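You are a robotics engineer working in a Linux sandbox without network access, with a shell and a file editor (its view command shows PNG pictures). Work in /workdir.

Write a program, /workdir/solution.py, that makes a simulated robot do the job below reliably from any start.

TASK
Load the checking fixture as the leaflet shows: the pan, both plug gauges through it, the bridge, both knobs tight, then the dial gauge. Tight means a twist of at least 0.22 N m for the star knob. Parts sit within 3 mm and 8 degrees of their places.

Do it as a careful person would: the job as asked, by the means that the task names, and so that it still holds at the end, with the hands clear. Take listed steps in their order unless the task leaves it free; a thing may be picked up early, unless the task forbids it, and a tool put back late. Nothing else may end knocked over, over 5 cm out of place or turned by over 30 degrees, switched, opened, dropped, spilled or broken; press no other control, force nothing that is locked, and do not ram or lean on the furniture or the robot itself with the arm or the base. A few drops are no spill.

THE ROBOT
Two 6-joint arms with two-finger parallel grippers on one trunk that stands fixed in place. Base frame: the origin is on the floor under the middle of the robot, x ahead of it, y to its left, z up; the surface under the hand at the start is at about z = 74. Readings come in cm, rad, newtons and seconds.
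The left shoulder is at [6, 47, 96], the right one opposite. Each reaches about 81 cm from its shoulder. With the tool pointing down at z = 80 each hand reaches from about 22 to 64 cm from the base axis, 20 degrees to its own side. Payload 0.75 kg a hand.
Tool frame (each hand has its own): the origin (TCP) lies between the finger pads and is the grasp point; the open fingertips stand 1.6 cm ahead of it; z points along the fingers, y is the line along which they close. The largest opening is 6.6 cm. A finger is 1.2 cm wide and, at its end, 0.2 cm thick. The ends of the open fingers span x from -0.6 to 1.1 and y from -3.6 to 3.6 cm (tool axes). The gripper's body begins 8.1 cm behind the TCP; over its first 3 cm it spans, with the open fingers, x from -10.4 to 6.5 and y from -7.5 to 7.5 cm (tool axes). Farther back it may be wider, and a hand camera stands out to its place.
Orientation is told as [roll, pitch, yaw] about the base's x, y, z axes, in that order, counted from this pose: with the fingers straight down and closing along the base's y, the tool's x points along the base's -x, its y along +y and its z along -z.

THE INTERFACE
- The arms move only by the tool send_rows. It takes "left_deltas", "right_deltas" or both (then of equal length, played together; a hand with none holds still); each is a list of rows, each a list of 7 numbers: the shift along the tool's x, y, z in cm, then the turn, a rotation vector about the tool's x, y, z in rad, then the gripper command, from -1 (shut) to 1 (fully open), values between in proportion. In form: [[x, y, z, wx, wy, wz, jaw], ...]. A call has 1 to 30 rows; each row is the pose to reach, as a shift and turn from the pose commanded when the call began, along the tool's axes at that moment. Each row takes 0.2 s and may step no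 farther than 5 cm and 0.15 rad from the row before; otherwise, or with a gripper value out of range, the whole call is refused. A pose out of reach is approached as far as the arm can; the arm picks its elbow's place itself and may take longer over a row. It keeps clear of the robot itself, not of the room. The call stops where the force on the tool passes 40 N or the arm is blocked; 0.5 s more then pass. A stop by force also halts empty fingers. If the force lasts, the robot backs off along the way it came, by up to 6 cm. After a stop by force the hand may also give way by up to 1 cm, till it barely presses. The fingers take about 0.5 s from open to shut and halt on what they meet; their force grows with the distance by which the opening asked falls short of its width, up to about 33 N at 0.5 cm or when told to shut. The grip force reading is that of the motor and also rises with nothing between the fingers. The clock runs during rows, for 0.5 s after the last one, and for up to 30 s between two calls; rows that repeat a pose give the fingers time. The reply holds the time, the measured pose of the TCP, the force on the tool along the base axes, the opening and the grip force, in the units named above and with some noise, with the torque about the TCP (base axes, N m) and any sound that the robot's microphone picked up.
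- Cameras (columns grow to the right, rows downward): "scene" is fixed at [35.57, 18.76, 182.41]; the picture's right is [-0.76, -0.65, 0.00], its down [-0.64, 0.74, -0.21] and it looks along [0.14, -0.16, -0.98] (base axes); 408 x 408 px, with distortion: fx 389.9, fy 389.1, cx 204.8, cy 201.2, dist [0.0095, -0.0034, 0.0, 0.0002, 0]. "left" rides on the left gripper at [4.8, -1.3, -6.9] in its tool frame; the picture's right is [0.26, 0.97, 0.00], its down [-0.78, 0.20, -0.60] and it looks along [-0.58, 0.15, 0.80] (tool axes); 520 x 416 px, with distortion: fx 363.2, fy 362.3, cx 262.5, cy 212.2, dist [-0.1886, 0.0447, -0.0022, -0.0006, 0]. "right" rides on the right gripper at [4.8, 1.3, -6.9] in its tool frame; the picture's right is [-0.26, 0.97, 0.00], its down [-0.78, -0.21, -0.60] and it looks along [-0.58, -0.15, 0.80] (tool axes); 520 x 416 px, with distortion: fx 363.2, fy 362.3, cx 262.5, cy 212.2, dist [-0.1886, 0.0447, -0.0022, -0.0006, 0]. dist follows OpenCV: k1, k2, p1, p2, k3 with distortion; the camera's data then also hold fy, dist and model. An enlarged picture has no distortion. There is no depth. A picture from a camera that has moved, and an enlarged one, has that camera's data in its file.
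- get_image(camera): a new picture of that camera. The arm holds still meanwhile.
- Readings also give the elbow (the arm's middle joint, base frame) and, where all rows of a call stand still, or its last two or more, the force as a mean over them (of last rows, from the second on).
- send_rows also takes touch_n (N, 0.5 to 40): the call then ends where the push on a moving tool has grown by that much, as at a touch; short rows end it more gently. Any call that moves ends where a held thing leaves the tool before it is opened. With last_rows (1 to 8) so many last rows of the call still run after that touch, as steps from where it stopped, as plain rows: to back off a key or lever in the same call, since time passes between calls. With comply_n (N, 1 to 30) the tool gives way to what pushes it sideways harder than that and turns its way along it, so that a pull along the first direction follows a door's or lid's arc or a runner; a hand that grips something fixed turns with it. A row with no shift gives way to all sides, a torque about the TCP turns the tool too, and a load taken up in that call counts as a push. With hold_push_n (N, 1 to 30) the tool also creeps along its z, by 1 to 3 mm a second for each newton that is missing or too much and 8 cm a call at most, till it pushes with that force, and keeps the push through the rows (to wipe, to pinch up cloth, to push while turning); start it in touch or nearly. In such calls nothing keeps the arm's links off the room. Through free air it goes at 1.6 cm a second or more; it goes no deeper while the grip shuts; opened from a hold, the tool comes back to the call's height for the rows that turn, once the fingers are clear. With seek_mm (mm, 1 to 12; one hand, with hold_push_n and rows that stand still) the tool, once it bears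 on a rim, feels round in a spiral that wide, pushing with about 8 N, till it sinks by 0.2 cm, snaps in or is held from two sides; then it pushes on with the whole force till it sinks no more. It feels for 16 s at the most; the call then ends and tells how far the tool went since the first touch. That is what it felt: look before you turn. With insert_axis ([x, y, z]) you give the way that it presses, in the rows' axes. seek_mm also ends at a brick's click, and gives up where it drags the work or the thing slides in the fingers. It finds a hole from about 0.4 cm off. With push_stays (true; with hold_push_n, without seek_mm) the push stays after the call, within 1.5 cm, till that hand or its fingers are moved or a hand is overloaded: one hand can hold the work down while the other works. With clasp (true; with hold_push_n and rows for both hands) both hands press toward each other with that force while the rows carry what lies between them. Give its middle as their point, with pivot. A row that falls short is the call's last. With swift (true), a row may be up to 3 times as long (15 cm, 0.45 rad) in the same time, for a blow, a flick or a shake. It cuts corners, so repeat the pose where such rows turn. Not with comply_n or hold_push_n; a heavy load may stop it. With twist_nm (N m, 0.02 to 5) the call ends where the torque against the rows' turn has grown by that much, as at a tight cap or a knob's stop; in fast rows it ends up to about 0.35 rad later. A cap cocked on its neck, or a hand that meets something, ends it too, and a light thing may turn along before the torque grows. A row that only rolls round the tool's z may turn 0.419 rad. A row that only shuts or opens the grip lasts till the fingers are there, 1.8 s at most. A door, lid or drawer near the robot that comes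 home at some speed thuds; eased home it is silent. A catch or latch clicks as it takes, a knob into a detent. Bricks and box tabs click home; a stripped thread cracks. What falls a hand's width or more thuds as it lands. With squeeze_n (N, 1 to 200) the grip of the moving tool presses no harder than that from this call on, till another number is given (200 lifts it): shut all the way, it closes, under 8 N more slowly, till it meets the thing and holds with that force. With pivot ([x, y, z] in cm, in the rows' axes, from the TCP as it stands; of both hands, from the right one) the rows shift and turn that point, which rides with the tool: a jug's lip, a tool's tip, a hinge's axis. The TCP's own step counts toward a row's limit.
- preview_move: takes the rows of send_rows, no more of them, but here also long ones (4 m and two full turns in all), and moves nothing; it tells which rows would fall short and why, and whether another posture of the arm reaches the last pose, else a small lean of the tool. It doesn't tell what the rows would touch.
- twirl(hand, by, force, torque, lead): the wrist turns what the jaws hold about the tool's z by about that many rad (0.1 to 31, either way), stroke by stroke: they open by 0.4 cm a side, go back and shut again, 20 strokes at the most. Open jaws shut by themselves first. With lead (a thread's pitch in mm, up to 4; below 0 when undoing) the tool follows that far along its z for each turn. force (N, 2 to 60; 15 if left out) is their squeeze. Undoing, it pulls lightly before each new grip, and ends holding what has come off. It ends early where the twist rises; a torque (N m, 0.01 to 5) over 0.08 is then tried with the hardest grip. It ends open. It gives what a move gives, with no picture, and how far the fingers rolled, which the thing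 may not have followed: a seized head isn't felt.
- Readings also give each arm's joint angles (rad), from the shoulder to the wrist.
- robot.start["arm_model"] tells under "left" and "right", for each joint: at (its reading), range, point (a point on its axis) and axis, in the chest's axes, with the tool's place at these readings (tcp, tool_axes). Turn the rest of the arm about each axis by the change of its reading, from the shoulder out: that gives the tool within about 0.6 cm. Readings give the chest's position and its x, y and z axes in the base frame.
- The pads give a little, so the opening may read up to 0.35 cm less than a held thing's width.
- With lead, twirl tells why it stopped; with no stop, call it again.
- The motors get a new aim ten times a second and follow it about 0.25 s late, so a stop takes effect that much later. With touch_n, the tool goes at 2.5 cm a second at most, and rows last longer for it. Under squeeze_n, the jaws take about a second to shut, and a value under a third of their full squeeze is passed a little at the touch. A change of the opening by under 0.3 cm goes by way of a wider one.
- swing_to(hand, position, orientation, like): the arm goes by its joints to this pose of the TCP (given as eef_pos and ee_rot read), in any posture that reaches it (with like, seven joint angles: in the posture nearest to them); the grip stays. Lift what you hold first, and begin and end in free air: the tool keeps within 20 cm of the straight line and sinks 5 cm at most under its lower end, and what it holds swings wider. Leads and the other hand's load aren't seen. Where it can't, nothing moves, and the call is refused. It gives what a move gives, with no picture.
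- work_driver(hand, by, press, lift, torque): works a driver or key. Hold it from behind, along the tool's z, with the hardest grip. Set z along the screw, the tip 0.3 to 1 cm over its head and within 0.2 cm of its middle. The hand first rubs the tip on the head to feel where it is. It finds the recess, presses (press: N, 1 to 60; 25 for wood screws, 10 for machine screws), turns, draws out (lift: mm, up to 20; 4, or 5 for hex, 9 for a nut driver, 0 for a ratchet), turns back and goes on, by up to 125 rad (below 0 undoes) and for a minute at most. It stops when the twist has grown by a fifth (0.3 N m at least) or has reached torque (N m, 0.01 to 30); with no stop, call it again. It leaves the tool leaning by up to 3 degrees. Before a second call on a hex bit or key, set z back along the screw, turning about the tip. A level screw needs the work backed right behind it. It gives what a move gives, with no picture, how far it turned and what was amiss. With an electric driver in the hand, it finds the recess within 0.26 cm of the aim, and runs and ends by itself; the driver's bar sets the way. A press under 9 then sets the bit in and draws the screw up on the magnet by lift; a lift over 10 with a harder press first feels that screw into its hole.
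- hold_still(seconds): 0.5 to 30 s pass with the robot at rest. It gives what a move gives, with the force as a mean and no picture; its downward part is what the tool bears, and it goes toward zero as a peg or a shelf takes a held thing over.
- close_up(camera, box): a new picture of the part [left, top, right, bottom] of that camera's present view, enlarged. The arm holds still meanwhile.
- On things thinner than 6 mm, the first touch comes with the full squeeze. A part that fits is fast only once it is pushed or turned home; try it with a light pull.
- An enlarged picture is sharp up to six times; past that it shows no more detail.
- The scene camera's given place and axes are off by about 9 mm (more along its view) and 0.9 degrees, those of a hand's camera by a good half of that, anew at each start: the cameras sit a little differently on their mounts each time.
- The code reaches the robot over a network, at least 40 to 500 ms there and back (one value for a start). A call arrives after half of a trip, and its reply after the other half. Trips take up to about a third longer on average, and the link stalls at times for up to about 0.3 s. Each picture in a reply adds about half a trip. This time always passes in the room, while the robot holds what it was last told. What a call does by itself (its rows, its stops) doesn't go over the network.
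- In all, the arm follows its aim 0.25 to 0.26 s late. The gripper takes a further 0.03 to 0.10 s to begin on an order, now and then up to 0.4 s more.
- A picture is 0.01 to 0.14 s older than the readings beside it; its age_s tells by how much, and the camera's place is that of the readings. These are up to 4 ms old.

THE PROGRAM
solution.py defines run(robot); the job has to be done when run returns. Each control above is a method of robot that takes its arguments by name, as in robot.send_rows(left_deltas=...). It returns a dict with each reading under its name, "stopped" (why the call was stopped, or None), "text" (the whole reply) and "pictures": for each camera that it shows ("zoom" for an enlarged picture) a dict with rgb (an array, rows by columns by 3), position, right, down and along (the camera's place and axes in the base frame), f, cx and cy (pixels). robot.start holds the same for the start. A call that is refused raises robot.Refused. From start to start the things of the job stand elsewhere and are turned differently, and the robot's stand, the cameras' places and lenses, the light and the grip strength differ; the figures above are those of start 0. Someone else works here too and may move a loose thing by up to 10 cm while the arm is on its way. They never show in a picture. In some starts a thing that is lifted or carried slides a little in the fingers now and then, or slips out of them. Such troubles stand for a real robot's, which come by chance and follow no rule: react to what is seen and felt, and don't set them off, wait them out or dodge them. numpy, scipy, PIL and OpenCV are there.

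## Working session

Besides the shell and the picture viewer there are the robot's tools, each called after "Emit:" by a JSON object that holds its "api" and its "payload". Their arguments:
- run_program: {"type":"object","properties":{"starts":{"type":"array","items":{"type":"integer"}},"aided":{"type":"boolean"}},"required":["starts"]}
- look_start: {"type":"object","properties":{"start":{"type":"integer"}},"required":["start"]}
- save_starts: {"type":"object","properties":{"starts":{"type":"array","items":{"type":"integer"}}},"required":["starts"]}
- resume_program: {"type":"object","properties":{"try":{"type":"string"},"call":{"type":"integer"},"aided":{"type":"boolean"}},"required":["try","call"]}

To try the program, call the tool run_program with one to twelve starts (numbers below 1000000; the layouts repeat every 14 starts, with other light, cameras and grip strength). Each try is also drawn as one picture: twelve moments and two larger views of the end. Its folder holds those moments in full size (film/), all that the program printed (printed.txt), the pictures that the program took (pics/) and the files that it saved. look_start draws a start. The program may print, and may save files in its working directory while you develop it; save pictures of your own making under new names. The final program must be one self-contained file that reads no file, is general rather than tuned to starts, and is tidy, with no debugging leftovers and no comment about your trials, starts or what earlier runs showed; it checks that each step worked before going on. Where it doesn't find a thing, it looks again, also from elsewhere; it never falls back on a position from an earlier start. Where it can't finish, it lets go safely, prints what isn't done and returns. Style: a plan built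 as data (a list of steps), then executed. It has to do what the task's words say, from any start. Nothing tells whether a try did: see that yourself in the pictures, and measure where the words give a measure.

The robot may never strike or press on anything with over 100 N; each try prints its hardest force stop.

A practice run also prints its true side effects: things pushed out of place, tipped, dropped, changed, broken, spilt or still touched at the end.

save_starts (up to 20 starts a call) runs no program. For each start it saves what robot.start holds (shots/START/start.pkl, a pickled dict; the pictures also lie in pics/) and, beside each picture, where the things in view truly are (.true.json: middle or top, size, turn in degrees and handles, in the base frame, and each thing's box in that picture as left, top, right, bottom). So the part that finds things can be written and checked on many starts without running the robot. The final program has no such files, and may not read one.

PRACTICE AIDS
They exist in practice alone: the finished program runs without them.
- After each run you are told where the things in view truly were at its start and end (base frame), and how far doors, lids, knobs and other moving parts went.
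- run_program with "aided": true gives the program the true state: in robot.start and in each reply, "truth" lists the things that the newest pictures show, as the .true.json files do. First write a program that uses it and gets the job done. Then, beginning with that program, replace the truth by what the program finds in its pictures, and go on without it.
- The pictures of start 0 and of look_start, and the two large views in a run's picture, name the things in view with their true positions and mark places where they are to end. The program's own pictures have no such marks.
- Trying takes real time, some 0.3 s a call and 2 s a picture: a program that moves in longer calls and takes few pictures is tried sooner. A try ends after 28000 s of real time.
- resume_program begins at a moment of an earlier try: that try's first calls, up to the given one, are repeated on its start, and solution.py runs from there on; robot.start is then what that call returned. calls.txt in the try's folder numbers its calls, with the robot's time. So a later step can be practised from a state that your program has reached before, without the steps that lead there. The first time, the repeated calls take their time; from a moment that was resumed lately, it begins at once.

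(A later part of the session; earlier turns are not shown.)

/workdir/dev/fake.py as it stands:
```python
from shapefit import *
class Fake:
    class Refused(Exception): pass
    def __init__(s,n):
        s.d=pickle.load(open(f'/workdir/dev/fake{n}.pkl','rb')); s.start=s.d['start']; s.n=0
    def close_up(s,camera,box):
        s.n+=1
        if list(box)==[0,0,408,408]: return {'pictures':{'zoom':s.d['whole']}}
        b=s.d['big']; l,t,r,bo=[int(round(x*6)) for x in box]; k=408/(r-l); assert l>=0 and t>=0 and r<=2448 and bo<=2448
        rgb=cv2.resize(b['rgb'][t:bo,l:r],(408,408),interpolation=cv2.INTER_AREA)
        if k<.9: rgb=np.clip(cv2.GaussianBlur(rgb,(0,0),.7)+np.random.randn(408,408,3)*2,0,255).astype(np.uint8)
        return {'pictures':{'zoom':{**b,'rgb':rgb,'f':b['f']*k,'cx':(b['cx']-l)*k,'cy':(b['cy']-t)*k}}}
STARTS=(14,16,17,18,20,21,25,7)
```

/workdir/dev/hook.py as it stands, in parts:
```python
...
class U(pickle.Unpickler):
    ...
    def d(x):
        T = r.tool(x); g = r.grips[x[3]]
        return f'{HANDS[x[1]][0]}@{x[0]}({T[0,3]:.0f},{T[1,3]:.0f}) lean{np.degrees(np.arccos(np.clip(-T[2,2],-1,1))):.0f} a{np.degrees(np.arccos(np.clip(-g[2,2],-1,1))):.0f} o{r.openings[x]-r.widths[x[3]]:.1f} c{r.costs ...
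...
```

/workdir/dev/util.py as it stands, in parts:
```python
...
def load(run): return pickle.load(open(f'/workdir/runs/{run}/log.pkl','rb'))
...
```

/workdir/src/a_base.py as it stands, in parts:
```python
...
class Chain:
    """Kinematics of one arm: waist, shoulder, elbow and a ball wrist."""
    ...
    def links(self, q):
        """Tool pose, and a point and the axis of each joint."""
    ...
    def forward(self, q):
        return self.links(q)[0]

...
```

```bash
cd /workdir && cat src/i_work.py dev/hook.py exp/m1.py exp/m2.py dev/t_j.py
```

```text
# ---------------------------------------------------------------- picking and placing
def top_of(body):
    return apply(body.pose, body.shape.points)[:, 2].max()


class Handler(Cell):
    """Picks parts up and puts them where they belong."""

    def forget(self, part, why):
        self.things.remove(part)
        raise Trouble(f"the {part.kind.name} {why}")

    def inspect(self, arm, part, toward=None):
        """Settles where a loose part lies, and its neighbours, from two close looks."""
        other, size, views = self.other(arm), part.shape.radius, []
        if room_between([part], other.bodies(), 18.0) < 18.0:
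            self.park(other)
        arm.opening = OPEN
        for _ in range(2):
            if self.go_and_see(arm, part, 0.6 * size + np.array([18, 24]), (40, 55, 70, 85), [v.eye for v in views], toward):
                views.append(self.look(arm, part.middle, 2 * size + 7))
        if not views:
            self.forget(part, "is out of the hands' sight")
        scene, anchor = self.besides(part), part.kind.cues[0][1]
        spot = apply(part.pose, anchor)
        refine(part, views, scene)
        found = [(agreement(views, part, scene), part.local)]
        for order in (views, views[::-1]):
            if not part.kind.flat or max(score for score, _ in found) < SEEN + 0.1:
                found.append(search(part.kind, order, scene, order[0].project(spot), anchor))
        score, part.local = max(found, key=lambda t: t[0])
        if score < SEEN:
            self.forget(part, "isn't where it was")
        return views

    def column(self, arm, goal, point, heights, lever=1.0):
        """Postures that take a point of the tool to these heights above its place at the goal."""
        return [arm.solve(shifted(goal, EZ * h), point, lever=lever) for h in heights]

    def rise(self, arm, by):
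        arm.glide(self.column(arm, arm.tool.pose, PAD, np.linspace(0, by, 6)[1:]), 0.3)

    def pick(self, arm, part, goal, opening, width):
        clear = top_of(part) - apply(goal, PAD)[2] + 3.2
        arm.opening = min(opening, OPEN)
        self.travel(arm, arm.solve(shifted(goal, EZ * clear), PAD, arm.joints(goal)))
        arm.glide(self.column(arm, goal, PAD, [clear, clear - 1.2]), 0.25)
        arm.rest()
        self.check_unmoved(arm, part)
        arm.glide(self.column(arm, goal, PAD, np.linspace(clear - 1.6, 0.9, 4)), 0.15)
        arm.glide(self.column(arm, goal, PAD, [0.5, 0.0]), 0.08)
        above = (apply(arm.tool.pose, PAD) - apply(goal, PAD))[2]
        if above > 0.2:
            arm.follow(self.column(arm, goal, PAD, [0.0]), learn=False)
            above = (apply(arm.tool.pose, PAD) - apply(goal, PAD))[2]
        if above < 0.5:
            arm.trim(shifted(goal, EZ * above), PAD, 0.1)
            arm.set_jaws(0.0)
        if above >= 0.5 or abs(arm.width + 0.15 - width) > 0.6:
            arm.set_jaws(opening)
            self.rise(arm, clear)
            raise Trouble(f"the fingers didn't get hold of the {part.kind.name}")
        closing = arm.tool.pose[:3, 1]
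        part.local = shifted(part.local, closing * (closing @ (apply(arm.tool.pose, PAD) - apply(goal, PAD))))
        part.attach(arm.grip)
        arm.held = part
        self.rise(arm, 4.5)

    def check_unmoved(self, arm, part):
        """A last look before the fingers go down."""
        scene = self.besides(part)
        for camera in (arm, None):
            view, twin = self.look(camera, part.middle, 2 * part.shape.radius + 6), Thing(part.kind, part.pose)
            refine(twin, [view], scene, levels=(3, 7))
            if agreement([view], twin, scene) > SEEN - 0.05 and np.linalg.norm(twin.middle - part.middle) < (0.4 if camera else 1.0):
                return
        raise Trouble(f"the {part.kind.name} has moved")

    def gauge_grip(self, arm, watcher):
        """Finds how the held part truly sits, seen by its own hand and by a watcher (None: from overhead)."""
        part, scene = arm.held, self.things
        arm.rest()
        reckoned = arm.tool.local
        views = [self.look(arm), self.look(watcher, part.middle - EZ, 2 * part.shape.radius + 6)]
        free = {views[1].camera: (0.1, 0.1, 0.1, 0.003, 0.003, 0.003), arm.tool: (0.05, 0.05, 0.05, 0.002, 0.002, 0.002)}
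        ground = [(v, self.fixture) for v in views + [self.look(watcher, self.fixture.middle, 30.0)]] if watcher else []
        if ground:
            fit(ground, scene, free, (8, 4))
        start, tried = arm.grip.local, []
        for pivot in (0.0, -0.3, 0.3, -0.6, 0.6, -1.0, 1.0):
            arm.grip.local = start @ pose(rot(EY * pivot))
            for level in (1, 2.2, 5):
                fit([(v.at_grain(part.kind.grain * level, part.middle), part) for v in views], scene,
                    {arm.grip: (0.5, 0.1, 0.5, 0.1, 0.3, 0.1)}, (5, 3))
            tried.append((agreement(views, part, scene), arm.grip.local))
            if tried[-1][0] > SURE - 0.1:
                break
        score, arm.grip.local = max(tried, key=lambda t: t[0])
        fit(ground + [(v, part) for v in views], scene, free | {arm.grip: (0.2, 0.2, 0.2, 0.05, 0.05, 0.05)}, (5, 3))
        part.attach(None)
        arm.tool.local, arm.grip.local = reckoned, pose(p=PAD)
        part.attach(arm.grip)
        return score, views

    def press_down(self, arm, goal, point, entry, lever):
        """Lowers a held part step by step until it bears on something; returns how far above its goal that is."""
        def height():
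            return (apply(arm.tool.pose, point) - apply(goal, point))[2]
        asked = height()
        while height() - asked < 0.7 and asked > -0.9:
            asked = min(asked, height()) - 0.4
            wrist, shoulder = self.column(arm, goal, point, [np.clip(height() - 0.25, 0, entry), asked], lever)
            wrist[1] = shoulder[1]
            if height() > entry + 0.2:
                wrist[3:] = arm.q[3:]
            if not arm.follow(np.linspace(arm.q, wrist, 3)[1:], learn=False):
                break
        return height()

    def release(self, arm, opening):
        part = arm.held
        arm.rest()
        part.attach(None)
        arm.held = None
        arm.set_jaws(opening)
        self.rise(arm, top_of(part) - apply(arm.tool.pose, PAD)[2] + 3.2)

    def bring(self, arm, seat):
        """Carries the held part over its next place, and makes sure of how it sits in the hand.

        Returns the part's pose at that place, whether that is its seat, and how far the jaws may open there."""
        part, handling, last = arm.held, HANDLING[arm.held.kind], None
        for _ in range(4):
            route = Route(self, part, seat)
            choice = route.first()
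            if choice is None:
                raise Trouble(f"there is no way on with the {part.kind.name} as it is held")
            final, goal = choice[0] == 0, route.tool(choice)
            target = goal @ inv(arm.tool.pose) @ part.pose
            entry = handling.entry * final
            if last is not None and np.linalg.norm(target[:3, 3] - last[:3, 3]) < 1.0 and gap(target, last)[1] < 0.6:
                return target, final, route.openings[choice]
            self.travel(arm, arm.solve(shifted(goal, EZ * (entry + 3.0)), PAD, arm.joints(shifted(goal, EZ * entry))))
            watcher = self.other(arm)
            watching = final and self.go_and_see(watcher, part, (30, 38, 46), (18, 30, 45), [arm.camera.pose[:3, 3]], room=8.0)
            self.gauge_grip(arm, watcher if watching else None)
            last = target
        raise Trouble(f"the {part.kind.name} doesn't stay put in the hand")

    def put(self, arm, seat):
        """Puts the held part into its seat, or down for another grip. Tells whether it went to the seat."""
        part, handling = arm.held, HANDLING[arm.held.kind]
        target, final, opening = self.bring(arm, seat)
        entry = handling.entry * final
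        for _ in range(5):
            inside = inv(arm.tool.pose) @ part.pose
            goal, point = shifted(target, EZ * entry) @ inv(inside), inside[:3, 3]
            if gap(arm.tool_at(arm.solve(goal, point, lever=handling.lever)), goal)[1] > 0.012:
                arm.glide([arm.solve(shifted(goal, EZ * 2.2), point, arm.joints(goal))], 0.3)
            arm.glide(self.column(arm, goal, point, [1.8, 0.7], handling.lever), 0.15)
            if final:
                self.gauge_grip(arm, self.other(arm))
                inside = inv(arm.tool.pose) @ part.pose
                goal, point = shifted(target, EZ * entry) @ inv(inside), inside[:3, 3]
            arm.trim(goal, point, 0.035 if final else 0.2, handling.lever)
            above = self.press_down(arm, target @ inv(inside), point, entry, handling.lever)
            if above < 0.25 or not final:
                self.release(arm, opening)
                return final
            self.rise(arm, entry + 1.8 - above)
        raise Trouble(f"the {part.kind.name} won't go in")

    def install(self, part, seat):
        """Takes a part to its seat, in as many grips as that takes."""
        for _ in range(5):
            route = Route(self, part, seat)
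            choice = route.first()
            arm = self.arms[choice[1]] if choice else min(self.arms, key=lambda a: np.linalg.norm(a.shoulder - part.middle))
            self.inspect(arm, part, arm.joints(route.tool(choice)) if choice else None)
            route = Route(self, part, seat)
            choice = route.first()
            if choice is None:
                raise Trouble(f"there is no way to take the {part.kind.name}")
            arm = self.arms[choice[1]]
            self.pick(arm, part, route.tool(choice), route.openings[choice], route.widths[choice[3]])
            if self.put(arm, seat):
                return arm
        raise Trouble(f"the {part.kind.name} gets no nearer to its seat")


# ================= dev hooks (not part of the final program)
import pickle, time, os, io, glob, traceback, sys
np.set_printoptions(precision=2, suppress=True, linewidth=200)
cv2.setNumThreads(1)
G = globals()
class Spy:
    def __init__(s, robot):
        s._r, s.start, s.Refused, s.n, s.t = robot, robot.start, robot.Refused, 0, robot.start.get('time_s', 0)
        s.calls = open('calls_dev.txt', 'w', buffering=1); s.last = robot.start
    def __getattr__(s, name):
        f = getattr(s._r, name)
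        def g(**kw):
            s.n += 1
            r = f(**kw)
            if 'time_s' in r and 'left_eef_pos' in r:
                s.t = r['time_s']; s.last = r
                h = kw.get('hand') or ('left' if 'left_deltas' in kw else 'right')
                s.calls.write(f"{s.n} {s.t} {name} {h} n{len(kw.get(h+'_deltas',[]))} p{r[h+'_eef_pos']} F{r[h+'_wrist_force']} T{r[h+'_wrist_torque']} w{r[h+'_gripper_width']} g{r[h+'_grip_force']} q{r[h+'_joint angles']}\n")
                extra = [l for l in r['text'].split('\n') if not l.startswith(('time_s', 'left_', 'right_', 'chest', 'left joints allow', 'right joints allow'))]
                if extra or r['stopped']: log('  !', name, r['stopped'], extra)
            return r
        return g
SPY = None; LOGF = None; PIC = [0]
def log(*a):
    print(f'[{SPY.n} {SPY.t:.0f}s]', *a, file=LOGF)
def overlay(view, bodies, scene):
    im = (255 * (view.rgb / 255.) ** .75).astype(np.uint8)
    for b in bodies:
        e = Edges(view, b, scene)
        if not len(e.uv): continue
        e.search(4); w = e.match(2.0)[2]
        for p, k in zip(e.uv, w):
            cv2.circle(im, tuple(np.round(p * 16).astype(int).tolist()), 14, (0, 255, 255) if k > .3 else (255, 0, 0), -1, cv2.LINE_AA, 4)
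    out = np.zeros((416, im.shape[1], 3), np.uint8); out[:im.shape[0]] = im[:416]
    return out
def shot(tag, views, bodies, scene):
    os.makedirs('dbg', exist_ok=True)
    cv2.imwrite(f'dbg/{SPY.n:04d}_{tag}.jpg', np.hstack([overlay(v, bodies, scene) for v in views])[:, :, ::-1], [1, 90])
class P(pickle.Pickler):
    def persistent_id(s, o):
        if isinstance(o, Spy): return 'SPY'
        return NAMES.get(id(o))
class U(pickle.Unpickler):
    def persistent_load(s, n): return eval(n, G)
NAMES = {}
for _k, _v in list(G.items()):
    if isinstance(_v, (Shape, Kind)) or (isinstance(_v, type) and _v.__module__ == Body.__module__ and _k[0] != '_'):
        NAMES[id(_v)] = _k
        if isinstance(_v, Kind): NAMES[id(_v.shape)] = _k + '.shape'
for _k in SIDES: NAMES[id(FINGERS[_k])] = f'FINGERS[{_k}]'
View.__getstate__ = lambda s: (s.rgb, s.f, s.centre, s.camera, s.tint, s.arms)
View.__setstate__ = lambda s, st: View.__init__(s, *st)
def dump(name, obj):
    os.makedirs('dbg', exist_ok=True)
    with open(f'dbg/{name}.pkl', 'wb') as f: P(f).dump(obj)
def key_of(r): return '_'.join(f'{x:.0f}' for x in (r['time_s'], *r['left_eef_pos'], *r['right_eef_pos']))
def checkpoint(cell, tag):
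    cell.arms[0].rest()
    dump(f'ck_{SPY.n:04d}', (cell, SPY.n, {k: SPY.last[k] for k in ('time_s', 'left_eef_pos', 'right_eef_pos')}))
    log('CHECKPOINT', tag)
def restore():
    cell, SPY.n, _ = U(open(open('/workdir/dev/resume.txt').read().strip(), 'rb')).load()
    log('resumed', _, {k: SPY.start[k] for k in _})
    return cell
def desc(b):
    t = b.pose
    return f'{b.kind.name[:6]} {b.middle} tilt {np.degrees(np.arccos(np.clip(t[2,2],-1,1))):.1f}'
def tw(t):
    x = twist(t); return f'{x[:3]*10}mm {np.degrees(x[3:])}deg'
def after(cls, name):
    def deco(h):
        f = getattr(cls, name)
        def g(self, *a, **k):
            it = h(self, *a, **k); next(it)
            r = f(self, *a, **k)
            try: it.send(r)
            except StopIteration: pass
            return r
        setattr(cls, name, g)
    return deco
@after(Cell, 'find')
def _(c, kind, ov, arm=None):
    r = yield
    log('find', kind.name, desc(c.things[-1]) if r else 'NONE')
@after(Cell, 'sight')
def _(c, arm, rough):
    r = yield
    if not r: log('sight failed', arm.name)
@after(Cell, 'calibrate')
def _(c, arm):
    yield
    res = np.array([twist(inv(seen) @ (arm.mount if q is None else arm.tool_at(q + arm.offsets) @ arm.mount)) for q, seen, w in arm.sightings])
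    chi = [float(np.square(w @ r).sum().round()) * (-1 if q is None else 1) for r, (q, _, w) in zip(res, arm.sightings)]
    e = arm.errors; log('calibrated', arm.name, 'base', e[:3], np.degrees(e[3:6]), 'off', np.degrees(e[6:12]), 'mount', e[12:15], np.degrees(e[15:]), 'chi', chi)
@after(Handler, 'inspect')
def _(c, arm, part, toward=None):
    b = part.middle
    views = yield
    log('inspect', arm.name, desc(part), 'moved', part.middle - b, f'low {part.lowest - TABLE:.2f} score {agreement(views, part, c.things):.2f}')
    shot('inspect', views, [part], c.things)
@after(Route, 'first')
def _(r):
    yield
    def d(x):
        T = r.tool(x); g = r.grips[x[3]]
        return f'{HANDS[x[1]][0]}@{x[0]}({T[0,3]:.0f},{T[1,3]:.0f}) lean{np.degrees(np.arccos(np.clip(-T[2,2],-1,1))):.0f} a{np.degrees(np.arccos(np.clip(-g[2,2],-1,1))):.0f} o{r.openings[x]-r.widths[x[3]]:.1f} c{r.costs[x]:.1f}'
    log('route', r.part.kind.name[:6], f'{r.total:.1f}', ' > '.join(map(d, r.easiest()[1])))
@after(Handler, 'pick')
def _(c, arm, part, goal, opening, width):
    yield
    log('picked', part.kind.name, 'width', arm.width, 'of', width)
@after(Handler, 'gauge_grip')
def _(c, arm, watcher):
    part = arm.held; b = inv(arm.grip.pose) @ part.pose
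    score, views = yield
    log('gauge', desc(part), f'score {score:.2f}', [round(agreement([v], part, c.things), 2) for v in views], 'change', tw(inv(arm.grip.pose) @ part.pose @ inv(b)))
    shot('gauge', views, [part, c.fixture], c.things)
@after(Arm, 'trim')
def _(arm, goal, point, within, lever=1.0):
    n = SPY.n
    yield
    q = arm.q.copy(); q[1] = arm.solve(goal, point, lever=lever)[1]; t = arm.tool_at(q)
    log('trim', SPY.n - n, 'calls; miss', (apply(t, point) - apply(goal, point)) * 10, np.degrees(rotvec(t[:3, :3] @ goal[:3, :3].T)), f'above {(apply(arm.tool.pose, point) - apply(goal, point))[2]:.2f}')
@after(Handler, 'press_down')
def _(c, arm, goal, point, entry, lever):
    n = SPY.n
    r = yield
    log('press', SPY.n - n, f'calls; above {r:.2f} off', (apply(arm.tool.pose, point) - apply(goal, point)) * 10, np.degrees(rotvec(arm.tool.pose[:3, :3] @ goal[:3, :3].T)), 'F', SPY.last[arm.name + '_wrist_force'])
@after(Arm, 'follow')
def _(arm, path, learn=True):
    q0 = arm.q
    yield
    SPY.calls.write(f'     moved {np.degrees(path[-1] - q0)} miss {np.degrees(arm.q - path[-1])} lag {np.degrees(arm.reading - arm.aim)}\n')
def start_dev(robot):
    global SPY, LOGF
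    SPY = Spy(robot); LOGF = open('log.txt', 'w', buffering=1)
    return SPY
def run(robot):
    spy=start_dev(robot)
    try:
        if robot.start['time_s']>1: c=restore()
        else:
            c=Handler(spy); c.find_fixture()
            for a in c.arms: c.calibrate(a)
            c.done=[]; checkpoint(c,'calibrated')
        F=c.fixture.pose
        S=[(PAN,(0,0,BUSH_TOP)),(ROUND_PLUG,(*ROUND_AT,2.0)),(SQUARE_PLUG,(*SQUARE_AT,2.0)),(BRIDGE,(0,0,6))]
        S=[(k,(p[0],p[1],2.18 if p[2]==2.0 else p[2])) for k,p in S]
        for k,p in S[len(c.done):]:
            for attempt in range(3):
                try:
                    if k in c.missing(): c.survey([k])
                    part=[t for t in c.things if t.kind is k and t not in c.done][0]
                    c.install(part,F@pose(p=p)); break
                except Trouble as e:
                    log('TROUBLE',e)
                    if any(a.held for a in c.arms): raise
            else: return
            c.done.append(part); checkpoint(c,k.name)
    except Exception:
        log(traceback.format_exc())
def run(robot):
    spy=start_dev(robot); D=[]
    try:
        c=Handler(spy); a=c.arms[1]; c.park(c.arms[0])
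        def rec(tag):
            r=spy.last; D.append((tag,a.aim.copy(),a.reading.copy(),np.array(r['right_wrist_force']),np.array(r['right_wrist_torque']),r['time_s']))
        for q0 in ([0.787,1.031,0.7,-0.25,1.112,0.89],[0.6,0.4,1.6,0.1,1.1,0.3]):
            c.travel(a,np.array(q0)); a.renew_aim(); rec('arrive')
            for k in range(8): a.play([a.aim]*(1+k%2)); rec('same')
            for j in (4,3,1):
                for s in (1,-1):
                    for k in range(8):
                        a.play([a.aim+np.eye(6)[j]*s*np.radians(.15 if j>1 else .4)]*2); rec(f'j{j}{s:+d}')
            for k in range(8):
                a.play([a.aim+np.eye(6)[5]*1e-4]*2); rec('tiny')
    except Exception:
        log(traceback.format_exc())
    pickle.dump((D,a.chain.sign),open('d.pkl','wb'))
from fake import *
D,_=pickle.load(open(sorted(glob.glob('../runs/*_start18/d.pkl'))[-1],'rb')); st=Fake(18).start
ch=Chain(st['arm_model']['right'],st['chest position']); np.set_printoptions(precision=2,suppress=True,linewidth=200,floatmode='fixed',sign=' ')
for tag,aim,q,F,T,t in D[65:]:
    if tag=='arrive': a0=aim
    tool,P,A=ch.links(q); tau=(np.cross(A,tool[:3,3]-P)/100)@F+A@T
    print(f'{tag:6s} aim {np.degrees(aim-a0)[[1,3,4]]} q {np.degrees(q-a0)} F {F} T {T}')
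```

```bash
cd /workdir/dev && export OMP_NUM_THREADS=1 && cat fake.py && cat > t_j.py <<'E'
from fake import *
D,_=pickle.load(open(sorted(glob.glob('../runs/*_start18/d.pkl'))[-1],'rb')); st=Fake(18).start
ch=Chain(st['arm_model']['right'],st['chest position']); np.set_printoptions(precision=2,suppress=True,linewidth=200,floatmode='fixed',sign=' ')
for tag,aim,q,F,T,t in D[:]:
    if tag=='arrive': a0=aim; q0=q; p0=ch.forward(q)[:3,3]
    tool,P,A=ch.links(q); tau=(np.cross(A,tool[:3,3]-P)/100)@F+A@T
    print(f'{tag:6s} {np.degrees(aim-a0)[[1,3,4]]} q {np.degrees(q-q0)} p {(tool[:3,3]-p0)*10}')
E
python3 t_j.py
```

```text
from shapefit import *
class Fake:
    class Refused(Exception): pass
    def __init__(s,n):
        s.d=pickle.load(open(f'/workdir/dev/fake{n}.pkl','rb')); s.start=s.d['start']; s.n=0
    def close_up(s,camera,box):
        s.n+=1
        if list(box)==[0,0,408,408]: return {'pictures':{'zoom':s.d['whole']}}
        b=s.d['big']; l,t,r,bo=[int(round(x*6)) for x in box]; k=408/(r-l); assert l>=0 and t>=0 and r<=2448 and bo<=2448
        rgb=cv2.resize(b['rgb'][t:bo,l:r],(408,408),interpolation=cv2.INTER_AREA)
        if k<.9: rgb=np.clip(cv2.GaussianBlur(rgb,(0,0),.7)+np.random.randn(408,408,3)*2,0,255).astype(np.uint8)
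        return {'pictures':{'zoom':{**b,'rgb':rgb,'f':b['f']*k,'cx':(b['cx']-l)*k,'cy':(b['cy']-t)*k}}}
STARTS=(14,16,17,18,20,21,25,7)
arrive [ 0.00  0.00  0.00] q [ 0.00  0.00  0.00  0.00  0.00  0.00] p [ 0.00  0.00  0.00]
same   [ 0.00  0.00  0.00] q [-0.01 -0.00  0.01 -0.00  0.01 -0.00] p [ 0.02 -0.07 -0.01]
same   [ 0.00  0.00  0.00] q [-0.01 -0.00  0.01 -0.00  0.01 -0.00] p [ 0.02 -0.07 -0.01]
same   [ 0.00  0.00  0.00] q [ 0.00 -0.04  0.08 -0.00 -0.02  0.00] p [-0.12 -0.12 -0.03]
same   [ 0.00  0.00  0.00] q [ 0.01 -0.04  0.08 -0.03 -0.01  0.01] p [-0.13 -0.16 -0.03]
same   [ 0.00  0.00  0.00] q [-0.00 -0.05  0.09 -0.03 -0.00  0.00] p [-0.10 -0.22  0.05]
same   [ 0.00  0.00  0.00] q [ 0.01 -0.05  0.06 -0.03  0.08  0.00] p [-0.26 -0.28  0.09]
same   [ 0.00  0.00  0.00] q [ 0.01 -0.07  0.09 -0.02  0.07  0.00] p [-0.30 -0.32  0.19]
same   [ 0.00  0.00  0.00] q [ 0.01 -0.08  0.09 -0.02  0.07  0.00] p [-0.29 -0.31  0.28]
j4+1   [ 0.00  0.00  0.15] q [ 0.01 -0.08  0.09 -0.02  0.07  0.00] p [-0.29 -0.31  0.28]
j4+1   [ 0.00  0.00  0.30] q [ 0.00 -0.08  0.10 -0.02  0.08  0.00] p [-0.27 -0.38  0.27]
j4+1   [ 0.00  0.00  0.45] q [ 0.00 -0.10  0.29 -0.12  0.51  0.00] p [-1.47 -2.28 -1.16]
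j4+1   [ 0.00  0.00  0.60] q [ 0.00 -0.11  0.28 -0.13  0.51  0.00] p [-1.40 -2.21 -0.88]
j4+1   [ 0.00  0.00  0.75] q [ 0.00 -0.10  0.23 -0.13  0.52 -0.00] p [-1.30 -2.11 -0.69]
j4+1   [ 0.00  0.00  0.90] q [ 0.01 -0.05  0.12 -0.12  0.60 -0.00] p [-1.29 -1.99 -0.60]
j4+1   [ 0.00  0.00  1.05] q [ 0.01 -0.13 -0.59  0.01  1.47 -0.27] p [-1.29 -1.82  3.71]
j4+1   [ 0.00  0.00  1.20] q [-0.03 -0.11  0.10  0.08  1.29 -0.33] p [-2.79 -3.58 -0.68]
j4-1   [ 0.00  0.00  1.05] q [-0.03 -0.15  0.18  0.08  1.27 -0.32] p [-2.91 -3.70 -0.71]
j4-1   [ 0.00  0.00  0.90] q [-0.02 -0.20 -0.30  0.07  1.35 -0.30] p [-1.70 -2.36  2.67]
j4-1   [ 0.00  0.00  0.75] q [ 0.00 -0.19 -0.82  0.10  1.68 -0.30] p [-1.15 -1.52  5.48]
j4-1   [ 0.00  0.00  0.60] q [ 0.00 -0.19 -0.79  0.10  1.61 -0.30] p [-1.06 -1.45  5.34]
j4-1   [ 0.00  0.00  0.45] q [ 0.02 -0.17 -0.79 -0.23  1.48 -0.11] p [-0.22 -1.66  5.58]
j4-1   [ 0.00  0.00  0.30] q [ 0.00 -0.13 -0.44 -0.02  0.66 -0.02] p [ 0.10 -0.27  3.60]
j4-1   [ 0.00  0.00  0.15] q [ 0.01 -0.20 -0.31 -0.01  0.59 -0.01] p [-0.04 -0.32  3.57]
j4-1   [ 0.00  0.00  0.00] q [ 0.01 -0.20 -0.32 -0.01  0.59 -0.01] p [-0.06 -0.24  3.66]
j3+1   [ 0.00  0.15  0.00] q [ 0.04 -0.10  0.10 -0.04  0.26 -0.01] p [-0.85 -0.61  0.24]
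j3+1   [ 0.00  0.30  0.00] q [ 0.04 -0.15  0.09 -0.03  0.16 -0.00] p [-0.58 -0.14  1.04]
j3+1   [ 0.00  0.45  0.00] q [ 0.05 -0.17 -0.02 -0.03  0.18 -0.01] p [-0.37  0.25  1.91]
j3+1   [ 0.00  0.60  0.00] q [ 0.04 -0.14 -0.21  0.64  0.21 -0.12] p [-1.32  1.90  2.19]
j3+1   [ 0.00  0.75  0.00] q [ 0.02 -0.15 -0.21  0.65  0.20 -0.13] p [-1.21  1.86  2.30]
j3+1   [ 0.00  0.90  0.00] q [ 0.03 -0.15 -0.21  0.66  0.20 -0.10] p [-1.28  1.92  2.30]
j3+1   [ 0.00  1.05  0.00] q [ 0.03 -0.16 -0.21  0.66  0.21 -0.10] p [-1.28  1.93  2.38]
j3+1   [ 0.00  1.20  0.00] q [ 0.07 -0.09  0.48  1.18 -0.16 -0.09] p [-4.07  2.17 -2.72]
j3-1   [ 0.00  1.05  0.00] q [ 0.03 -0.07  0.70  1.07 -0.41 -0.11] p [-3.68  1.64 -3.93]
j3-1   [ 0.00  0.90  0.00] q [ 0.02 -0.12  0.81  1.07 -0.50 -0.10] p [-3.64  1.58 -3.91]
j3-1   [ 0.00  0.75  0.00] q [-0.00 -0.26  0.08  1.07  0.05 -0.24] p [-2.31  2.22  1.59]
j3-1   [ 0.00  0.60  0.00] q [ 0.02 -0.28 -0.62  1.08  0.57 -0.41] p [-1.53  3.09  5.66]
j3-1   [ 0.00  0.45  0.00] q [ 0.01 -0.25 -0.70  1.06  0.59 -0.42] p [-1.29  3.13  5.87]
j3-1   [ 0.00  0.30  0.00] q [-0.01 -0.25 -0.73  0.96  0.60 -0.41] p [-0.91  2.82  6.00]
j3-1   [ 0.00  0.15  0.00] q [-0.00 -0.20 -0.78  0.18  0.63 -0.38] p [ 0.85  1.22  6.35]
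j3-1   [ 0.00  0.00  0.00] q [ 0.00 -0.19 -0.80  0.16  0.66 -0.29] p [ 0.78  1.18  6.28]
j1+1   [ 0.40  0.00  0.00] q [ 0.00 -0.12 -0.41  0.10 -0.00 -0.12] p [ 1.10  1.59  3.80]
j1+1   [ 0.80  0.00  0.00] q [ 0.02 -0.08  0.29  0.11 -0.42 -0.11] p [-0.20  0.77 -0.54]
j1+1   [ 1.20  0.00  0.00] q [ 0.02  0.57 -0.42  0.16  0.21 -0.30] p [-0.64  0.25 -4.09]
j1+1   [ 1.60  0.00  0.00] q [ 0.03  0.64 -0.42  0.16  0.01 -0.28] p [-0.42  0.70 -4.75]
j1+1   [ 2.00  0.00  0.00] q [ 0.03  0.72  0.29  0.16 -0.30 -0.31] p [-1.97 -0.68 -9.75]
j1+1   [ 2.40  0.00  0.00] q [ 0.03  1.00  0.67 -0.11 -0.55 -0.29] p [ -2.47  -2.20 -14.75]
j1+1   [ 2.80  0.00  0.00] q [ 0.01  1.50  0.21 -0.12 -0.03 -0.22] p [ -2.93  -3.26 -18.05]
j1+1   [ 3.20  0.00  0.00] q [ 0.02  1.97  0.18 -0.12 -0.14 -0.27] p [ -3.57  -3.63 -23.02]
j1-1   [ 2.80  0.00  0.00] q [ 0.01  2.08 -0.04 -0.03  0.05 -0.41] p [ -3.54  -3.63 -23.02]
j1-1   [ 2.40  0.00  0.00] q [ 0.01  1.96 -0.62  0.10  0.49 -0.63] p [ -2.84  -2.55 -18.72]
j1-1   [ 2.00  0.00  0.00] q [-0.00  2.00 -0.94  0.12  0.67 -0.38] p [ -2.27  -2.18 -17.29]
j1-1   [ 1.60  0.00  0.00] q [-0.01  2.04 -0.97 -0.02  0.41 -0.32] p [ -1.38  -1.83 -17.33]
j1-1   [ 1.20  0.00  0.00] q [-0.03  1.89 -0.99  0.11  0.68 -0.40] p [ -1.76  -2.11 -15.80]
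j1-1   [ 0.80  0.00  0.00] q [-0.04  2.02 -0.19 -0.01 -0.02 -0.22] p [ -2.58  -3.22 -21.46]
j1-1   [ 0.40  0.00  0.00] q [-0.04  1.92 -0.30  0.08  0.38 -0.30] p [ -3.07  -3.59 -20.06]
j1-1   [ 0.00  0.00  0.00] q [-0.03  1.29 -0.01 -0.13  0.09 -0.12] p [ -1.79  -2.93 -14.44]
tiny   [ 0.00  0.00  0.00] q [-0.03  1.26  0.00 -0.12  0.09 -0.12] p [ -1.81  -2.85 -14.12]
tiny   [ 0.00  0.00  0.00] q [-0.01  1.19  0.06 -0.12  0.07 -0.11] p [ -1.95  -2.72 -13.69]
tiny   [ 0.00  0.00  0.00] q [-0.00  1.16  0.05 -0.13  0.05 -0.11] p [ -1.90  -2.49 -13.29]
tiny   [ 0.00  0.00  0.00] q [-0.01  1.15 -0.01 -0.12  0.07 -0.12] p [ -1.72  -2.39 -12.80]
tiny   [ 0.00  0.00  0.00] q [-0.00  1.07 -0.05 -0.13  0.18 -0.13] p [ -1.72  -2.39 -11.78]
tiny   [ 0.00  0.00  0.00] q [ 0.00  1.09 -0.14 -0.14  0.19 -0.13] p [ -1.47  -2.14 -11.37]
tiny   [ 0.00  0.00  0.00] q [ 0.02  1.03 -0.10 -0.13  0.21 -0.13] p [ -1.70  -2.11 -11.11]
tiny   [ 0.00  0.00  0.00] q [ 0.02  1.01 -0.10 -0.13  0.21 -0.13] p [ -1.70  -2.01 -10.84]
arrive [ 0.00  0.00  0.00] q [ 0.00  0.00  0.00  0.00  0.00  0.00] p [ 0.00  0.00  0.00]
same   [ 0.00  0.00  0.00] q [ 0.00  0.00  0.00  0.00  0.00  0.00] p [ 0.00  0.00  0.00]
same   [ 0.00  0.00  0.00] q [ 0.01 -0.01  0.01  0.00  0.01  0.00] p [-0.07  0.01  0.08]
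same   [ 0.00  0.00  0.00] q [ 0.00 -0.00 -0.03  0.00  0.08  0.00] p [-0.13 -0.04  0.13]
same   [ 0.00  0.00  0.00] q [ 0.00 -0.01 -0.03  0.00  0.09  0.00] p [-0.13 -0.03  0.22]
same   [ 0.00  0.00  0.00] q [ 0.00 -0.01 -0.03  0.00  0.09  0.00] p [-0.13 -0.03  0.22]
same   [ 0.00  0.00  0.00] q [ 0.00 -0.02 -0.03  0.00  0.09  0.00] p [-0.12 -0.03  0.30]
same   [ 0.00  0.00  0.00] q [ 0.00 -0.02 -0.03  0.00  0.09  0.00] p [-0.12 -0.03  0.30]
same   [ 0.00  0.00  0.00] q [ 0.00 -0.03 -0.03  0.00  0.09  0.00] p [-0.12 -0.02  0.38]
j4+1   [ 0.00  0.00  0.15] q [-0.00 -0.03 -0.03 -0.00  0.10  0.00] p [-0.11 -0.10  0.37]
j4+1   [ 0.00  0.00  0.30] q [ 0.00 -0.04 -0.02  0.00  0.10  0.00] p [-0.18 -0.09  0.37]
j4+1   [ 0.00  0.00  0.45] q [ 0.00 -0.04 -0.04  0.01  0.51 -0.10] p [-1.31 -0.74  0.44]
j4+1   [ 0.00  0.00  0.60] q [-0.01 -0.05 -0.04  0.01  0.51 -0.11] p [-1.23 -0.82  0.53]
j4+1   [ 0.00  0.00  0.75] q [-0.01 -0.07 -0.02  0.01  0.51 -0.11] p [-1.32 -0.91  0.58]
j4+1   [ 0.00  0.00  0.90] q [-0.02 -0.08  0.04 -0.17  0.75 -0.08] p [-1.91 -2.02  0.34]
j4+1   [ 0.00  0.00  1.05] q [-0.03 -0.06  0.03 -0.07  1.19 -0.12] p [-3.37 -2.60  0.19]
j4+1   [ 0.00  0.00  1.20] q [-0.03 -0.06 -0.00 -0.07  1.21 -0.12] p [-3.24 -2.56  0.38]
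j4-1   [ 0.00  0.00  1.05] q [-0.07 -0.06 -0.03 -0.07  1.28 -0.20] p [-3.13 -2.86  0.45]
j4-1   [ 0.00  0.00  0.90] q [-0.10 -0.06 -0.04 -0.06  1.28 -0.18] p [-2.96 -2.96  0.54]
j4-1   [ 0.00  0.00  0.75] q [-0.08 -0.09 -0.05 -0.04  0.91 -0.27] p [-1.93 -2.12  0.83]
j4-1   [ 0.00  0.00  0.60] q [-0.09 -0.10 -0.06 -0.05  0.91 -0.27] p [-1.85 -2.12  0.91]
j4-1   [ 0.00  0.00  0.45] q [-0.09 -0.11 -0.06 -0.06  0.89 -0.27] p [-1.73 -2.10  1.03]
j4-1   [ 0.00  0.00  0.30] q [-0.09 -0.11 -0.08 -0.06  0.89 -0.27] p [-1.59 -2.04  1.13]
j4-1   [ 0.00  0.00  0.15] q [-0.13 -0.10 -0.11 -0.07  0.42 -0.29] p [ 0.07 -1.33  1.24]
j4-1   [ 0.00  0.00  0.00] q [-0.12 -0.09 -0.12 -0.07  0.41 -0.29] p [ 0.13 -1.26  1.25]
j3+1   [ 0.00  0.15  0.00] q [-0.12 -0.10 -0.12 -0.07  0.41 -0.29] p [ 0.14 -1.25  1.33]
j3+1   [ 0.00  0.30  0.00] q [-0.12 -0.10 -0.14 -0.06  0.41 -0.29] p [ 0.21 -1.18  1.42]
j3+1   [ 0.00  0.45  0.00] q [-0.09 -0.11 -0.18  0.11  0.39 -0.30] p [ 0.04 -0.36  1.72]
j3+1   [ 0.00  0.60  0.00] q [-0.10 -0.10 -0.22  0.34  0.43 -0.09] p [-0.22  0.20  1.90]
j3+1   [ 0.00  0.75  0.00] q [-0.09 -0.09 -0.24  0.51  0.41 -0.11] p [-0.46  0.86  1.94]
j3+1   [ 0.00  0.90  0.00] q [-0.09 -0.09 -0.24  0.51  0.42 -0.11] p [-0.45  0.87  2.02]
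j3+1   [ 0.00  1.05  0.00] q [-0.09 -0.12 -0.22  0.74  0.43 -0.18] p [-0.89  1.35  2.19]
j3+1   [ 0.00  1.20  0.00] q [-0.08 -0.10 -0.25  0.94  0.39 -0.17] p [-1.05  2.15  2.25]
j3-1   [ 0.00  1.05  0.00] q [-0.10 -0.10 -0.25  1.01  0.39 -0.29] p [-1.09  2.19  2.25]
j3-1   [ 0.00  0.90  0.00] q [-0.09 -0.09 -0.27  0.93  0.38 -0.28] p [-0.91  2.13  2.26]
j3-1   [ 0.00  0.75  0.00] q [-0.08 -0.09 -0.24  0.93  0.35 -0.28] p [-0.96  2.16  2.15]
j3-1   [ 0.00  0.60  0.00] q [-0.09 -0.11 -0.19  0.93  0.32 -0.28] p [-1.06  2.00  2.03]
j3-1   [ 0.00  0.45  0.00] q [-0.09 -0.11 -0.18  0.93  0.32 -0.29] p [-1.05  1.92  2.03]
j3-1   [ 0.00  0.30  0.00] q [-0.10 -0.12 -0.18  0.34  0.20 -0.16] p [ 0.29  0.54  1.93]
j3-1   [ 0.00  0.15  0.00] q [-0.11 -0.13 -0.14  0.34  0.13 -0.16] p [ 0.36  0.50  1.78]
j3-1   [ 0.00  0.00  0.00] q [-0.12 -0.13 -0.13  0.34  0.13 -0.16] p [ 0.36  0.43  1.78]
j1+1   [ 0.40  0.00  0.00] q [-0.10 -0.11 -0.16  0.11  0.23 -0.17] p [ 0.47 -0.15  1.70]
j1+1   [ 0.80  0.00  0.00] q [-0.13 -0.10 -0.15 -0.08  0.22 -0.11] p [ 0.87 -0.91  1.44]
j1+1   [ 1.20  0.00  0.00] q [-0.12 -0.08 -0.10 -0.07  0.14 -0.11] p [ 0.85 -0.86  1.13]
j1+1   [ 1.60  0.00  0.00] q [-0.12  0.36 -0.03 -0.08  0.12 -0.10] p [ 0.09 -1.33 -2.70]
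j1+1   [ 2.00  0.00  0.00] q [-0.14  0.76 -0.00 -0.08  0.11 -0.11] p [-0.35 -1.83 -6.04]
j1+1   [ 2.40  0.00  0.00] q [-0.10  1.17  0.05 -0.08  0.12 -0.10] p [-1.26 -2.12 -9.47]
j1+1   [ 2.80  0.00  0.00] q [-0.11  1.82  0.06 -0.08  0.13 -0.10] p [ -2.06  -2.79 -14.65]
j1+1   [ 3.20  0.00  0.00] q [-0.11  1.89  0.06 -0.09  0.14 -0.18] p [ -2.14  -2.85 -15.20]
j1-1   [ 2.80  0.00  0.00] q [-0.12  1.91  0.08 -0.09  0.37 -0.17] p [ -2.91  -3.41 -15.46]
j1-1   [ 2.40  0.00  0.00] q [-0.13  1.92  0.02 -0.10  0.10 -0.18] p [ -1.84  -2.80 -15.24]
j1-1   [ 2.00  0.00  0.00] q [-0.12  1.93 -0.02 -0.08  0.21 -0.11] p [ -2.00  -2.81 -15.11]
j1-1   [ 1.60  0.00  0.00] q [-0.12  1.91 -0.04 -0.08  0.21 -0.10] p [ -1.92  -2.73 -14.94]
j1-1   [ 1.20  0.00  0.00] q [-0.12  1.88 -0.08 -0.08  0.21 -0.10] p [ -1.67  -2.56 -14.50]
j1-1   [ 0.80  0.00  0.00] q [-0.12  1.87 -0.09 -0.08  0.21 -0.10] p [ -1.59  -2.48 -14.32]
j1-1   [ 0.40  0.00  0.00] q [-0.11  1.61 -0.15 -0.01  0.21 -0.11] p [ -1.16  -1.86 -11.99]
j1-1   [ 0.00  0.00  0.00] q [-0.11  1.22 -0.11  0.09  0.21 -0.12] p [-1.10 -1.40 -9.14]
tiny   [ 0.00  0.00  0.00] q [-0.11  1.11 -0.13  0.09  0.24 -0.12] p [-0.89 -1.29 -8.07]
tiny   [ 0.00  0.00  0.00] q [-0.12  1.08 -0.15  0.09  0.25 -0.12] p [-0.80 -1.29 -7.83]
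tiny   [ 0.00  0.00  0.00] q [-0.11  0.99 -0.09  0.11  0.27 -0.16] p [-1.10 -1.35 -7.40]
tiny   [ 0.00  0.00  0.00] q [-0.12  0.98 -0.15  0.11  0.32 -0.17] p [-0.89 -1.30 -6.95]
tiny   [ 0.00  0.00  0.00] q [-0.14  1.00 -0.23  0.10  0.35 -0.28] p [-0.57 -1.24 -6.83]
tiny   [ 0.00  0.00  0.00] q [-0.14  0.99 -0.24  0.11  0.35 -0.28] p [-0.49 -1.17 -6.66]
tiny   [ 0.00  0.00  0.00] q [-0.14  0.96 -0.25  0.10  0.34 -0.28] p [-0.36 -1.14 -6.38]
tiny   [ 0.00  0.00  0.00] q [-0.13  0.89 -0.25  0.10  0.34 -0.28] p [-0.32 -1.01 -5.84]
```

```bash
cd /workdir/dev && export OMP_NUM_THREADS=1 && cat > t_j2.py <<'E'
from fake import *
D,_=pickle.load(open(sorted(glob.glob('../runs/*_start18/d.pkl'))[-1],'rb')); st=Fake(18).start
ch=Chain(st['arm_model']['right'],st['chest position']); np.set_printoptions(precision=2,suppress=True,linewidth=200,floatmode='fixed',sign=' ')
R=[]
for tag,aim,q,F,T,t in D[65:]:
    tool,P,A=ch.links(q); tau=(np.cross(A,tool[:3,3]-P)/100)@F+A@T
    R.append((tag,np.degrees(aim-q),tau,F))
for r in R[8::2]: print(r[0],r[1],r[2],r[3])
E
python3 t_j2.py; tail -42 ../runs/009_start18/log.txt | cut -c1-220; head -5 ../runs/009_start18/calls.txt; grep -n "^ *27[4-8]" ../runs/009_start18/calls.txt
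```

```text
same [-0.07 -1.26 -0.35 -0.03  0.05 -0.21] [ 0.04  0.39  0.19  0.05 -0.07  0.03] [ 0.00  0.20 -1.00]
j4+1 [-0.07 -1.25 -0.36 -0.03  0.35 -0.21] [ 0.05 -0.05 -0.62  0.10 -0.41  0.02] [ 1.60  1.40 -0.20]
j4+1 [-0.06 -1.24 -0.34 -0.04  0.24 -0.11] [ 0.07  0.09 -0.72  0.10 -0.57  0.01] [ 2.10  1.80 -0.70]
j4+1 [-0.04 -1.20 -0.42  0.14  0.30 -0.13] [-0.01  0.29 -0.58  0.09 -0.68  0.02] [ 1.90  1.50 -1.50]
j4+1 [-0.03 -1.22 -0.38  0.04  0.14 -0.10] [ 0.25  0.40  0.05  0.03 -0.24 -0.03] [ 0.10  0.70 -1.30]
j4-1 [ 0.03 -1.22 -0.34  0.03 -0.23 -0.03] [ 0.44  0.75  1.77  0.05  0.81 -0.01] [-4.50 -2.10 -1.30]
j4-1 [ 0.02 -1.19 -0.33  0.02 -0.16  0.05] [ 0.36  0.14 -0.46  0.21 -0.19  0.01] [ 1.40  2.00 -0.10]
j4-1 [ 0.03 -1.18 -0.30  0.03 -0.44  0.06] [ 0.25  0.91  1.72  0.04  0.93  0.01] [-3.50 -1.90 -1.10]
j4-1 [ 0.06 -1.19 -0.26  0.03 -0.26  0.08] [-0.13 -0.10  0.32 -0.04  0.29  0.01] [-0.90 -1.00  0.50]
j3+1 [ 0.05 -1.18 -0.25  0.33 -0.26  0.07] [-0.43  0.49  0.61 -0.21  0.22 -0.03] [-0.30 -1.50 -0.90]
j3+1 [ 0.04 -1.19 -0.16  0.23 -0.29 -0.12] [-0.43  0.20  0.11 -0.26 -0.04 -0.02] [ 0.60 -0.80 -0.50]
j3+1 [ 0.02 -1.19 -0.14  0.36 -0.27 -0.10] [ 0.04  0.19 -0.39 -0.01 -0.36  0.01] [ 1.40  1.20 -0.70]
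j3+1 [ 0.01 -1.19 -0.13  0.23 -0.24 -0.05] [-0.10  0.74  1.00 -0.14  0.33 -0.01] [-1.50 -1.40 -1.50]
j3-1 [ 0.02 -1.20 -0.11 -0.06 -0.24  0.07] [-0.29 -0.20 -0.77  0.02 -0.28  0.04] [ 2.50  1.10  0.60]
j3-1 [ 0.02 -1.18 -0.19 -0.36 -0.17  0.07] [-0.11 -0.35 -0.63  0.07 -0.18  0.05] [ 1.50  0.90  0.90]
j3-1 [ 0.04 -1.16 -0.20 -0.07 -0.05 -0.05] [ 0.29 -0.76 -1.36  0.21 -0.49  0.02] [ 2.40  2.60  1.60]
j3-1 [ 0.05 -1.15 -0.25 -0.37  0.02 -0.05] [-0.38 -0.38 -0.80 -0.08 -0.24 -0.02] [ 2.40  0.60  1.00]
j1+1 [ 0.07 -0.39 -0.23  0.04 -0.07 -0.11] [ 0.06 -0.03  0.90  0.12  0.62  0.04] [-2.80 -1.80  0.50]
j1+1 [ 0.05 -0.04 -0.35  0.05  0.03 -0.11] [-0.16 -1.31 -0.84 -0.03  0.00 -0.01] [ 0.40 -0.20  3.00]
j1+1 [ 0.04 -0.05 -0.43  0.05  0.02 -0.11] [ 0.25 -1.11 -0.64  0.16  0.10  0.02] [-0.30  0.50  2.70]
j1+1 [ 0.05  0.02 -0.44  0.06  0.01 -0.04] [-0.21 -1.67 -1.17 -0.09  0.02 -0.00] [ 1.00  0.10  4.00]
j1-1 [ 0.06 -0.80 -0.41  0.06  0.05 -0.03] [-0.25 -0.09  0.28 -0.04  0.33  0.03] [-0.50 -1.00  0.70]
j1-1 [ 0.05 -1.60 -0.34  0.05 -0.06 -0.11] [-0.10  0.03 -0.92 -0.01 -0.52 -0.03] [ 3.10  1.90 -0.30]
j1-1 [ 0.05 -2.35 -0.29  0.05 -0.06 -0.11] [-0.16  0.99  0.13 -0.16 -0.43 -0.05] [ 1.40  0.50 -2.80]
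j1-1 [ 0.04 -2.51 -0.27 -0.13 -0.06 -0.09] [-0.02  1.06 -0.83 -0.02 -1.01 -0.02] [ 4.30  3.10 -3.20]
tiny [ 0.05 -2.37 -0.24 -0.12 -0.10 -0.08] [-0.08  0.75 -0.70 -0.09 -0.89 -0.02] [ 3.30  2.20 -2.60]
tiny [ 0.06 -2.26 -0.23 -0.14 -0.17 -0.02] [ 0.06  1.46  0.89 -0.08 -0.13  0.00] [-0.30  0.00 -3.60]
tiny [ 0.07 -2.28 -0.14 -0.14 -0.20  0.10] [-0.10  0.83 -0.48 -0.10 -0.68 -0.02] [ 3.00  1.90 -2.40]
tiny [ 0.06 -2.18 -0.13 -0.13 -0.19  0.11] [-0.02  1.34  0.09 -0.04 -0.62  0.04] [ 1.90  1.50 -3.70]
[223 390s] trim 2 calls; miss [0.47 0.35 0.06] [ 0.38  0.01 -0.55] above -0.07
[225 393s] picked square plug gauge width 1.61 of 1.65
[225 393s] route square 0.7 r@0(57,-6) lean20 a20 o1.2 c0.7
[233 411s] gauge square [57.42 -6.46 83.  ] tilt 1.6 score 0.48 [0.42, 0.4] change [-0.79  0.38 -1.9 ]mm [-1.1   0.46 -0.05]deg
[233 411s] route square 0.8 r@0(57,-6) lean20 a20 o0.7 c0.8
[239 416s] gauge square [57.16 -6.48 80.56] tilt 0.8 score 0.47 [0.39, 0.35] change [-0.44 -0.5  -0.2 ]mm [0.47 0.42 0.58]deg
[245 423s] trim 6 calls; miss [2.08 1.4  0.61] [-0.54  0.14 -0.26] above 1.62
[251 430s] press 6 calls; above 1.23 off [ 2.51  2.85 12.26] [-0.49  0.1  -0.28] F [0.0, -0.2, 6.6]
[258 436s] gauge square [57.13 -6.23 80.3 ] tilt 1.2 score 0.50 [0.43, 0.39] change [ 0.03 -0.01  0.29]mm [-0.33 -0.05  0.53]deg
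[264 443s] trim 6 calls; miss [-0.36 -1.59 -0.09] [-0.14 -0.09 -0.16] above 1.37
[272 453s] press 8 calls; above -0.02 off [ 0.94  0.73 -0.15] [ 0.34 -1.1   0.29] F [-0.1, 0.7, 10.0]
[276 458s] CHECKPOINT square plug gauge
[276 458s] route bridge 0.5 l@19(60,29) lean36 a36 o1.8 c0.2 > l@0(54,-1) lean36 a36 o1.8 c0.3
[283 473s] inspect left bridge [60.26 27.89 74.61] tilt 0.2 moved [-0.02 -0.1   0.02] low -0.00 score 0.77
[283 473s] route bridge 0.5 l@19(60,29) lean36 a36 o1.8 c0.2 > l@0(54,-1) lean36 a36 o1.8 c0.3
[290 484s] trim 0 calls; miss [-0.09 -0.21  0.14] [ 0.43 -0.03 -0.1 ] above 0.00
[292 488s] picked bridge width 2.57 of 2.6
[292 488s] route bridge 0.2 l@0(54,-1) lean36 a36 o1.8 c0.2
[299 500s] gauge bridge [53.98 -1.81 85.58] tilt 1.8 score 0.56 [0.13, 0.65] change [ 0.49 -0.06  0.11]mm [-1.23  0.33 -0.88]deg
[299 500s] route bridge 0.1 l@0(54,-1) lean35 a35 o1.8 c0.1
[305 505s] gauge bridge [54.3  -1.9  83.95] tilt 0.8 score 0.56 [0.13, 0.62] change [ 0.17 -0.11 -0.3 ]mm [ 0.49 -0.    0.31]deg
[311 512s] trim 6 calls; miss [-0.31  0.39 -0.28] [ 0.47 -0.4  -0.25] above 1.41
[316 518s] press 5 calls; above 1.92 off [ 1.62 -0.77 19.22] [ 0.14 -0.81 -0.26] F [-4.4, 4.9, 6.1]
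[323 524s] gauge bridge [54.36 -1.95 84.08] tilt 5.3 score 0.57 [0.18, 0.61] change [0.07 0.13 0.31]mm [-0.91 -5.4  -0.83]deg
[329 531s] trim 6 calls; miss [-0.67 -0.17  0.07] [ 5.39  0.57 -0.08] above 0.97
[337 541s] press 8 calls; above 0.45 off [0.78 0.24 4.52] [5.25 1.9  0.09] F [-11.3, 10.0, 8.6]
[339 545s]   ! send_rows stopped in row 7 (left hand): the force on the tool passed its limit at 40 N (the readings are from after the stop); the commanded pose is now the measured one ['stops so far: 1, the hardest at 4
[339 545s] TROUBLE the left arm was stopped on its way
[339 545s] Traceback (most recent call last):
  File "solution.py", line 1719, in run
    c.install(part,F@pose(p=p)); break
    ~~~~~~~~~^^^^^^^^^^^^^^^^^^
  File "solution.py", line 1561, in install
    if self.put(arm, seat):
       ~~~~~~~~^^^^^^^^^^^
  File "solution.py", line 1534, in put
    arm.glide([arm.solve(shifted(goal, EZ * 2.2), point, arm.joints(goal))], 0.3)
    ~~~~~~~~~^^^^^^^^^^^^^^^^^^^^^^^^^^^^^^^^^^^^^^^^^^^^^^^^^^^^^^^^^^^^^^^^^^^^
  File "solution.py", line 942, in glide
    raise Trouble(f"the {self.name} arm was stopped on its way")
<run_path>.Trouble: the left arm was stopped on its way

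1 1.1 s swing_to
2 5.8 s send_rows
3 6.6 s swing_to
4 11.9 s send_rows
5 12.0 s close_up
274:274 454.7 s send_rows
275:275 456.9 s send_rows
276:276 457.7 s send_rows
277:277 464.0 s send_rows
278:278 467.2 s send_rows
```

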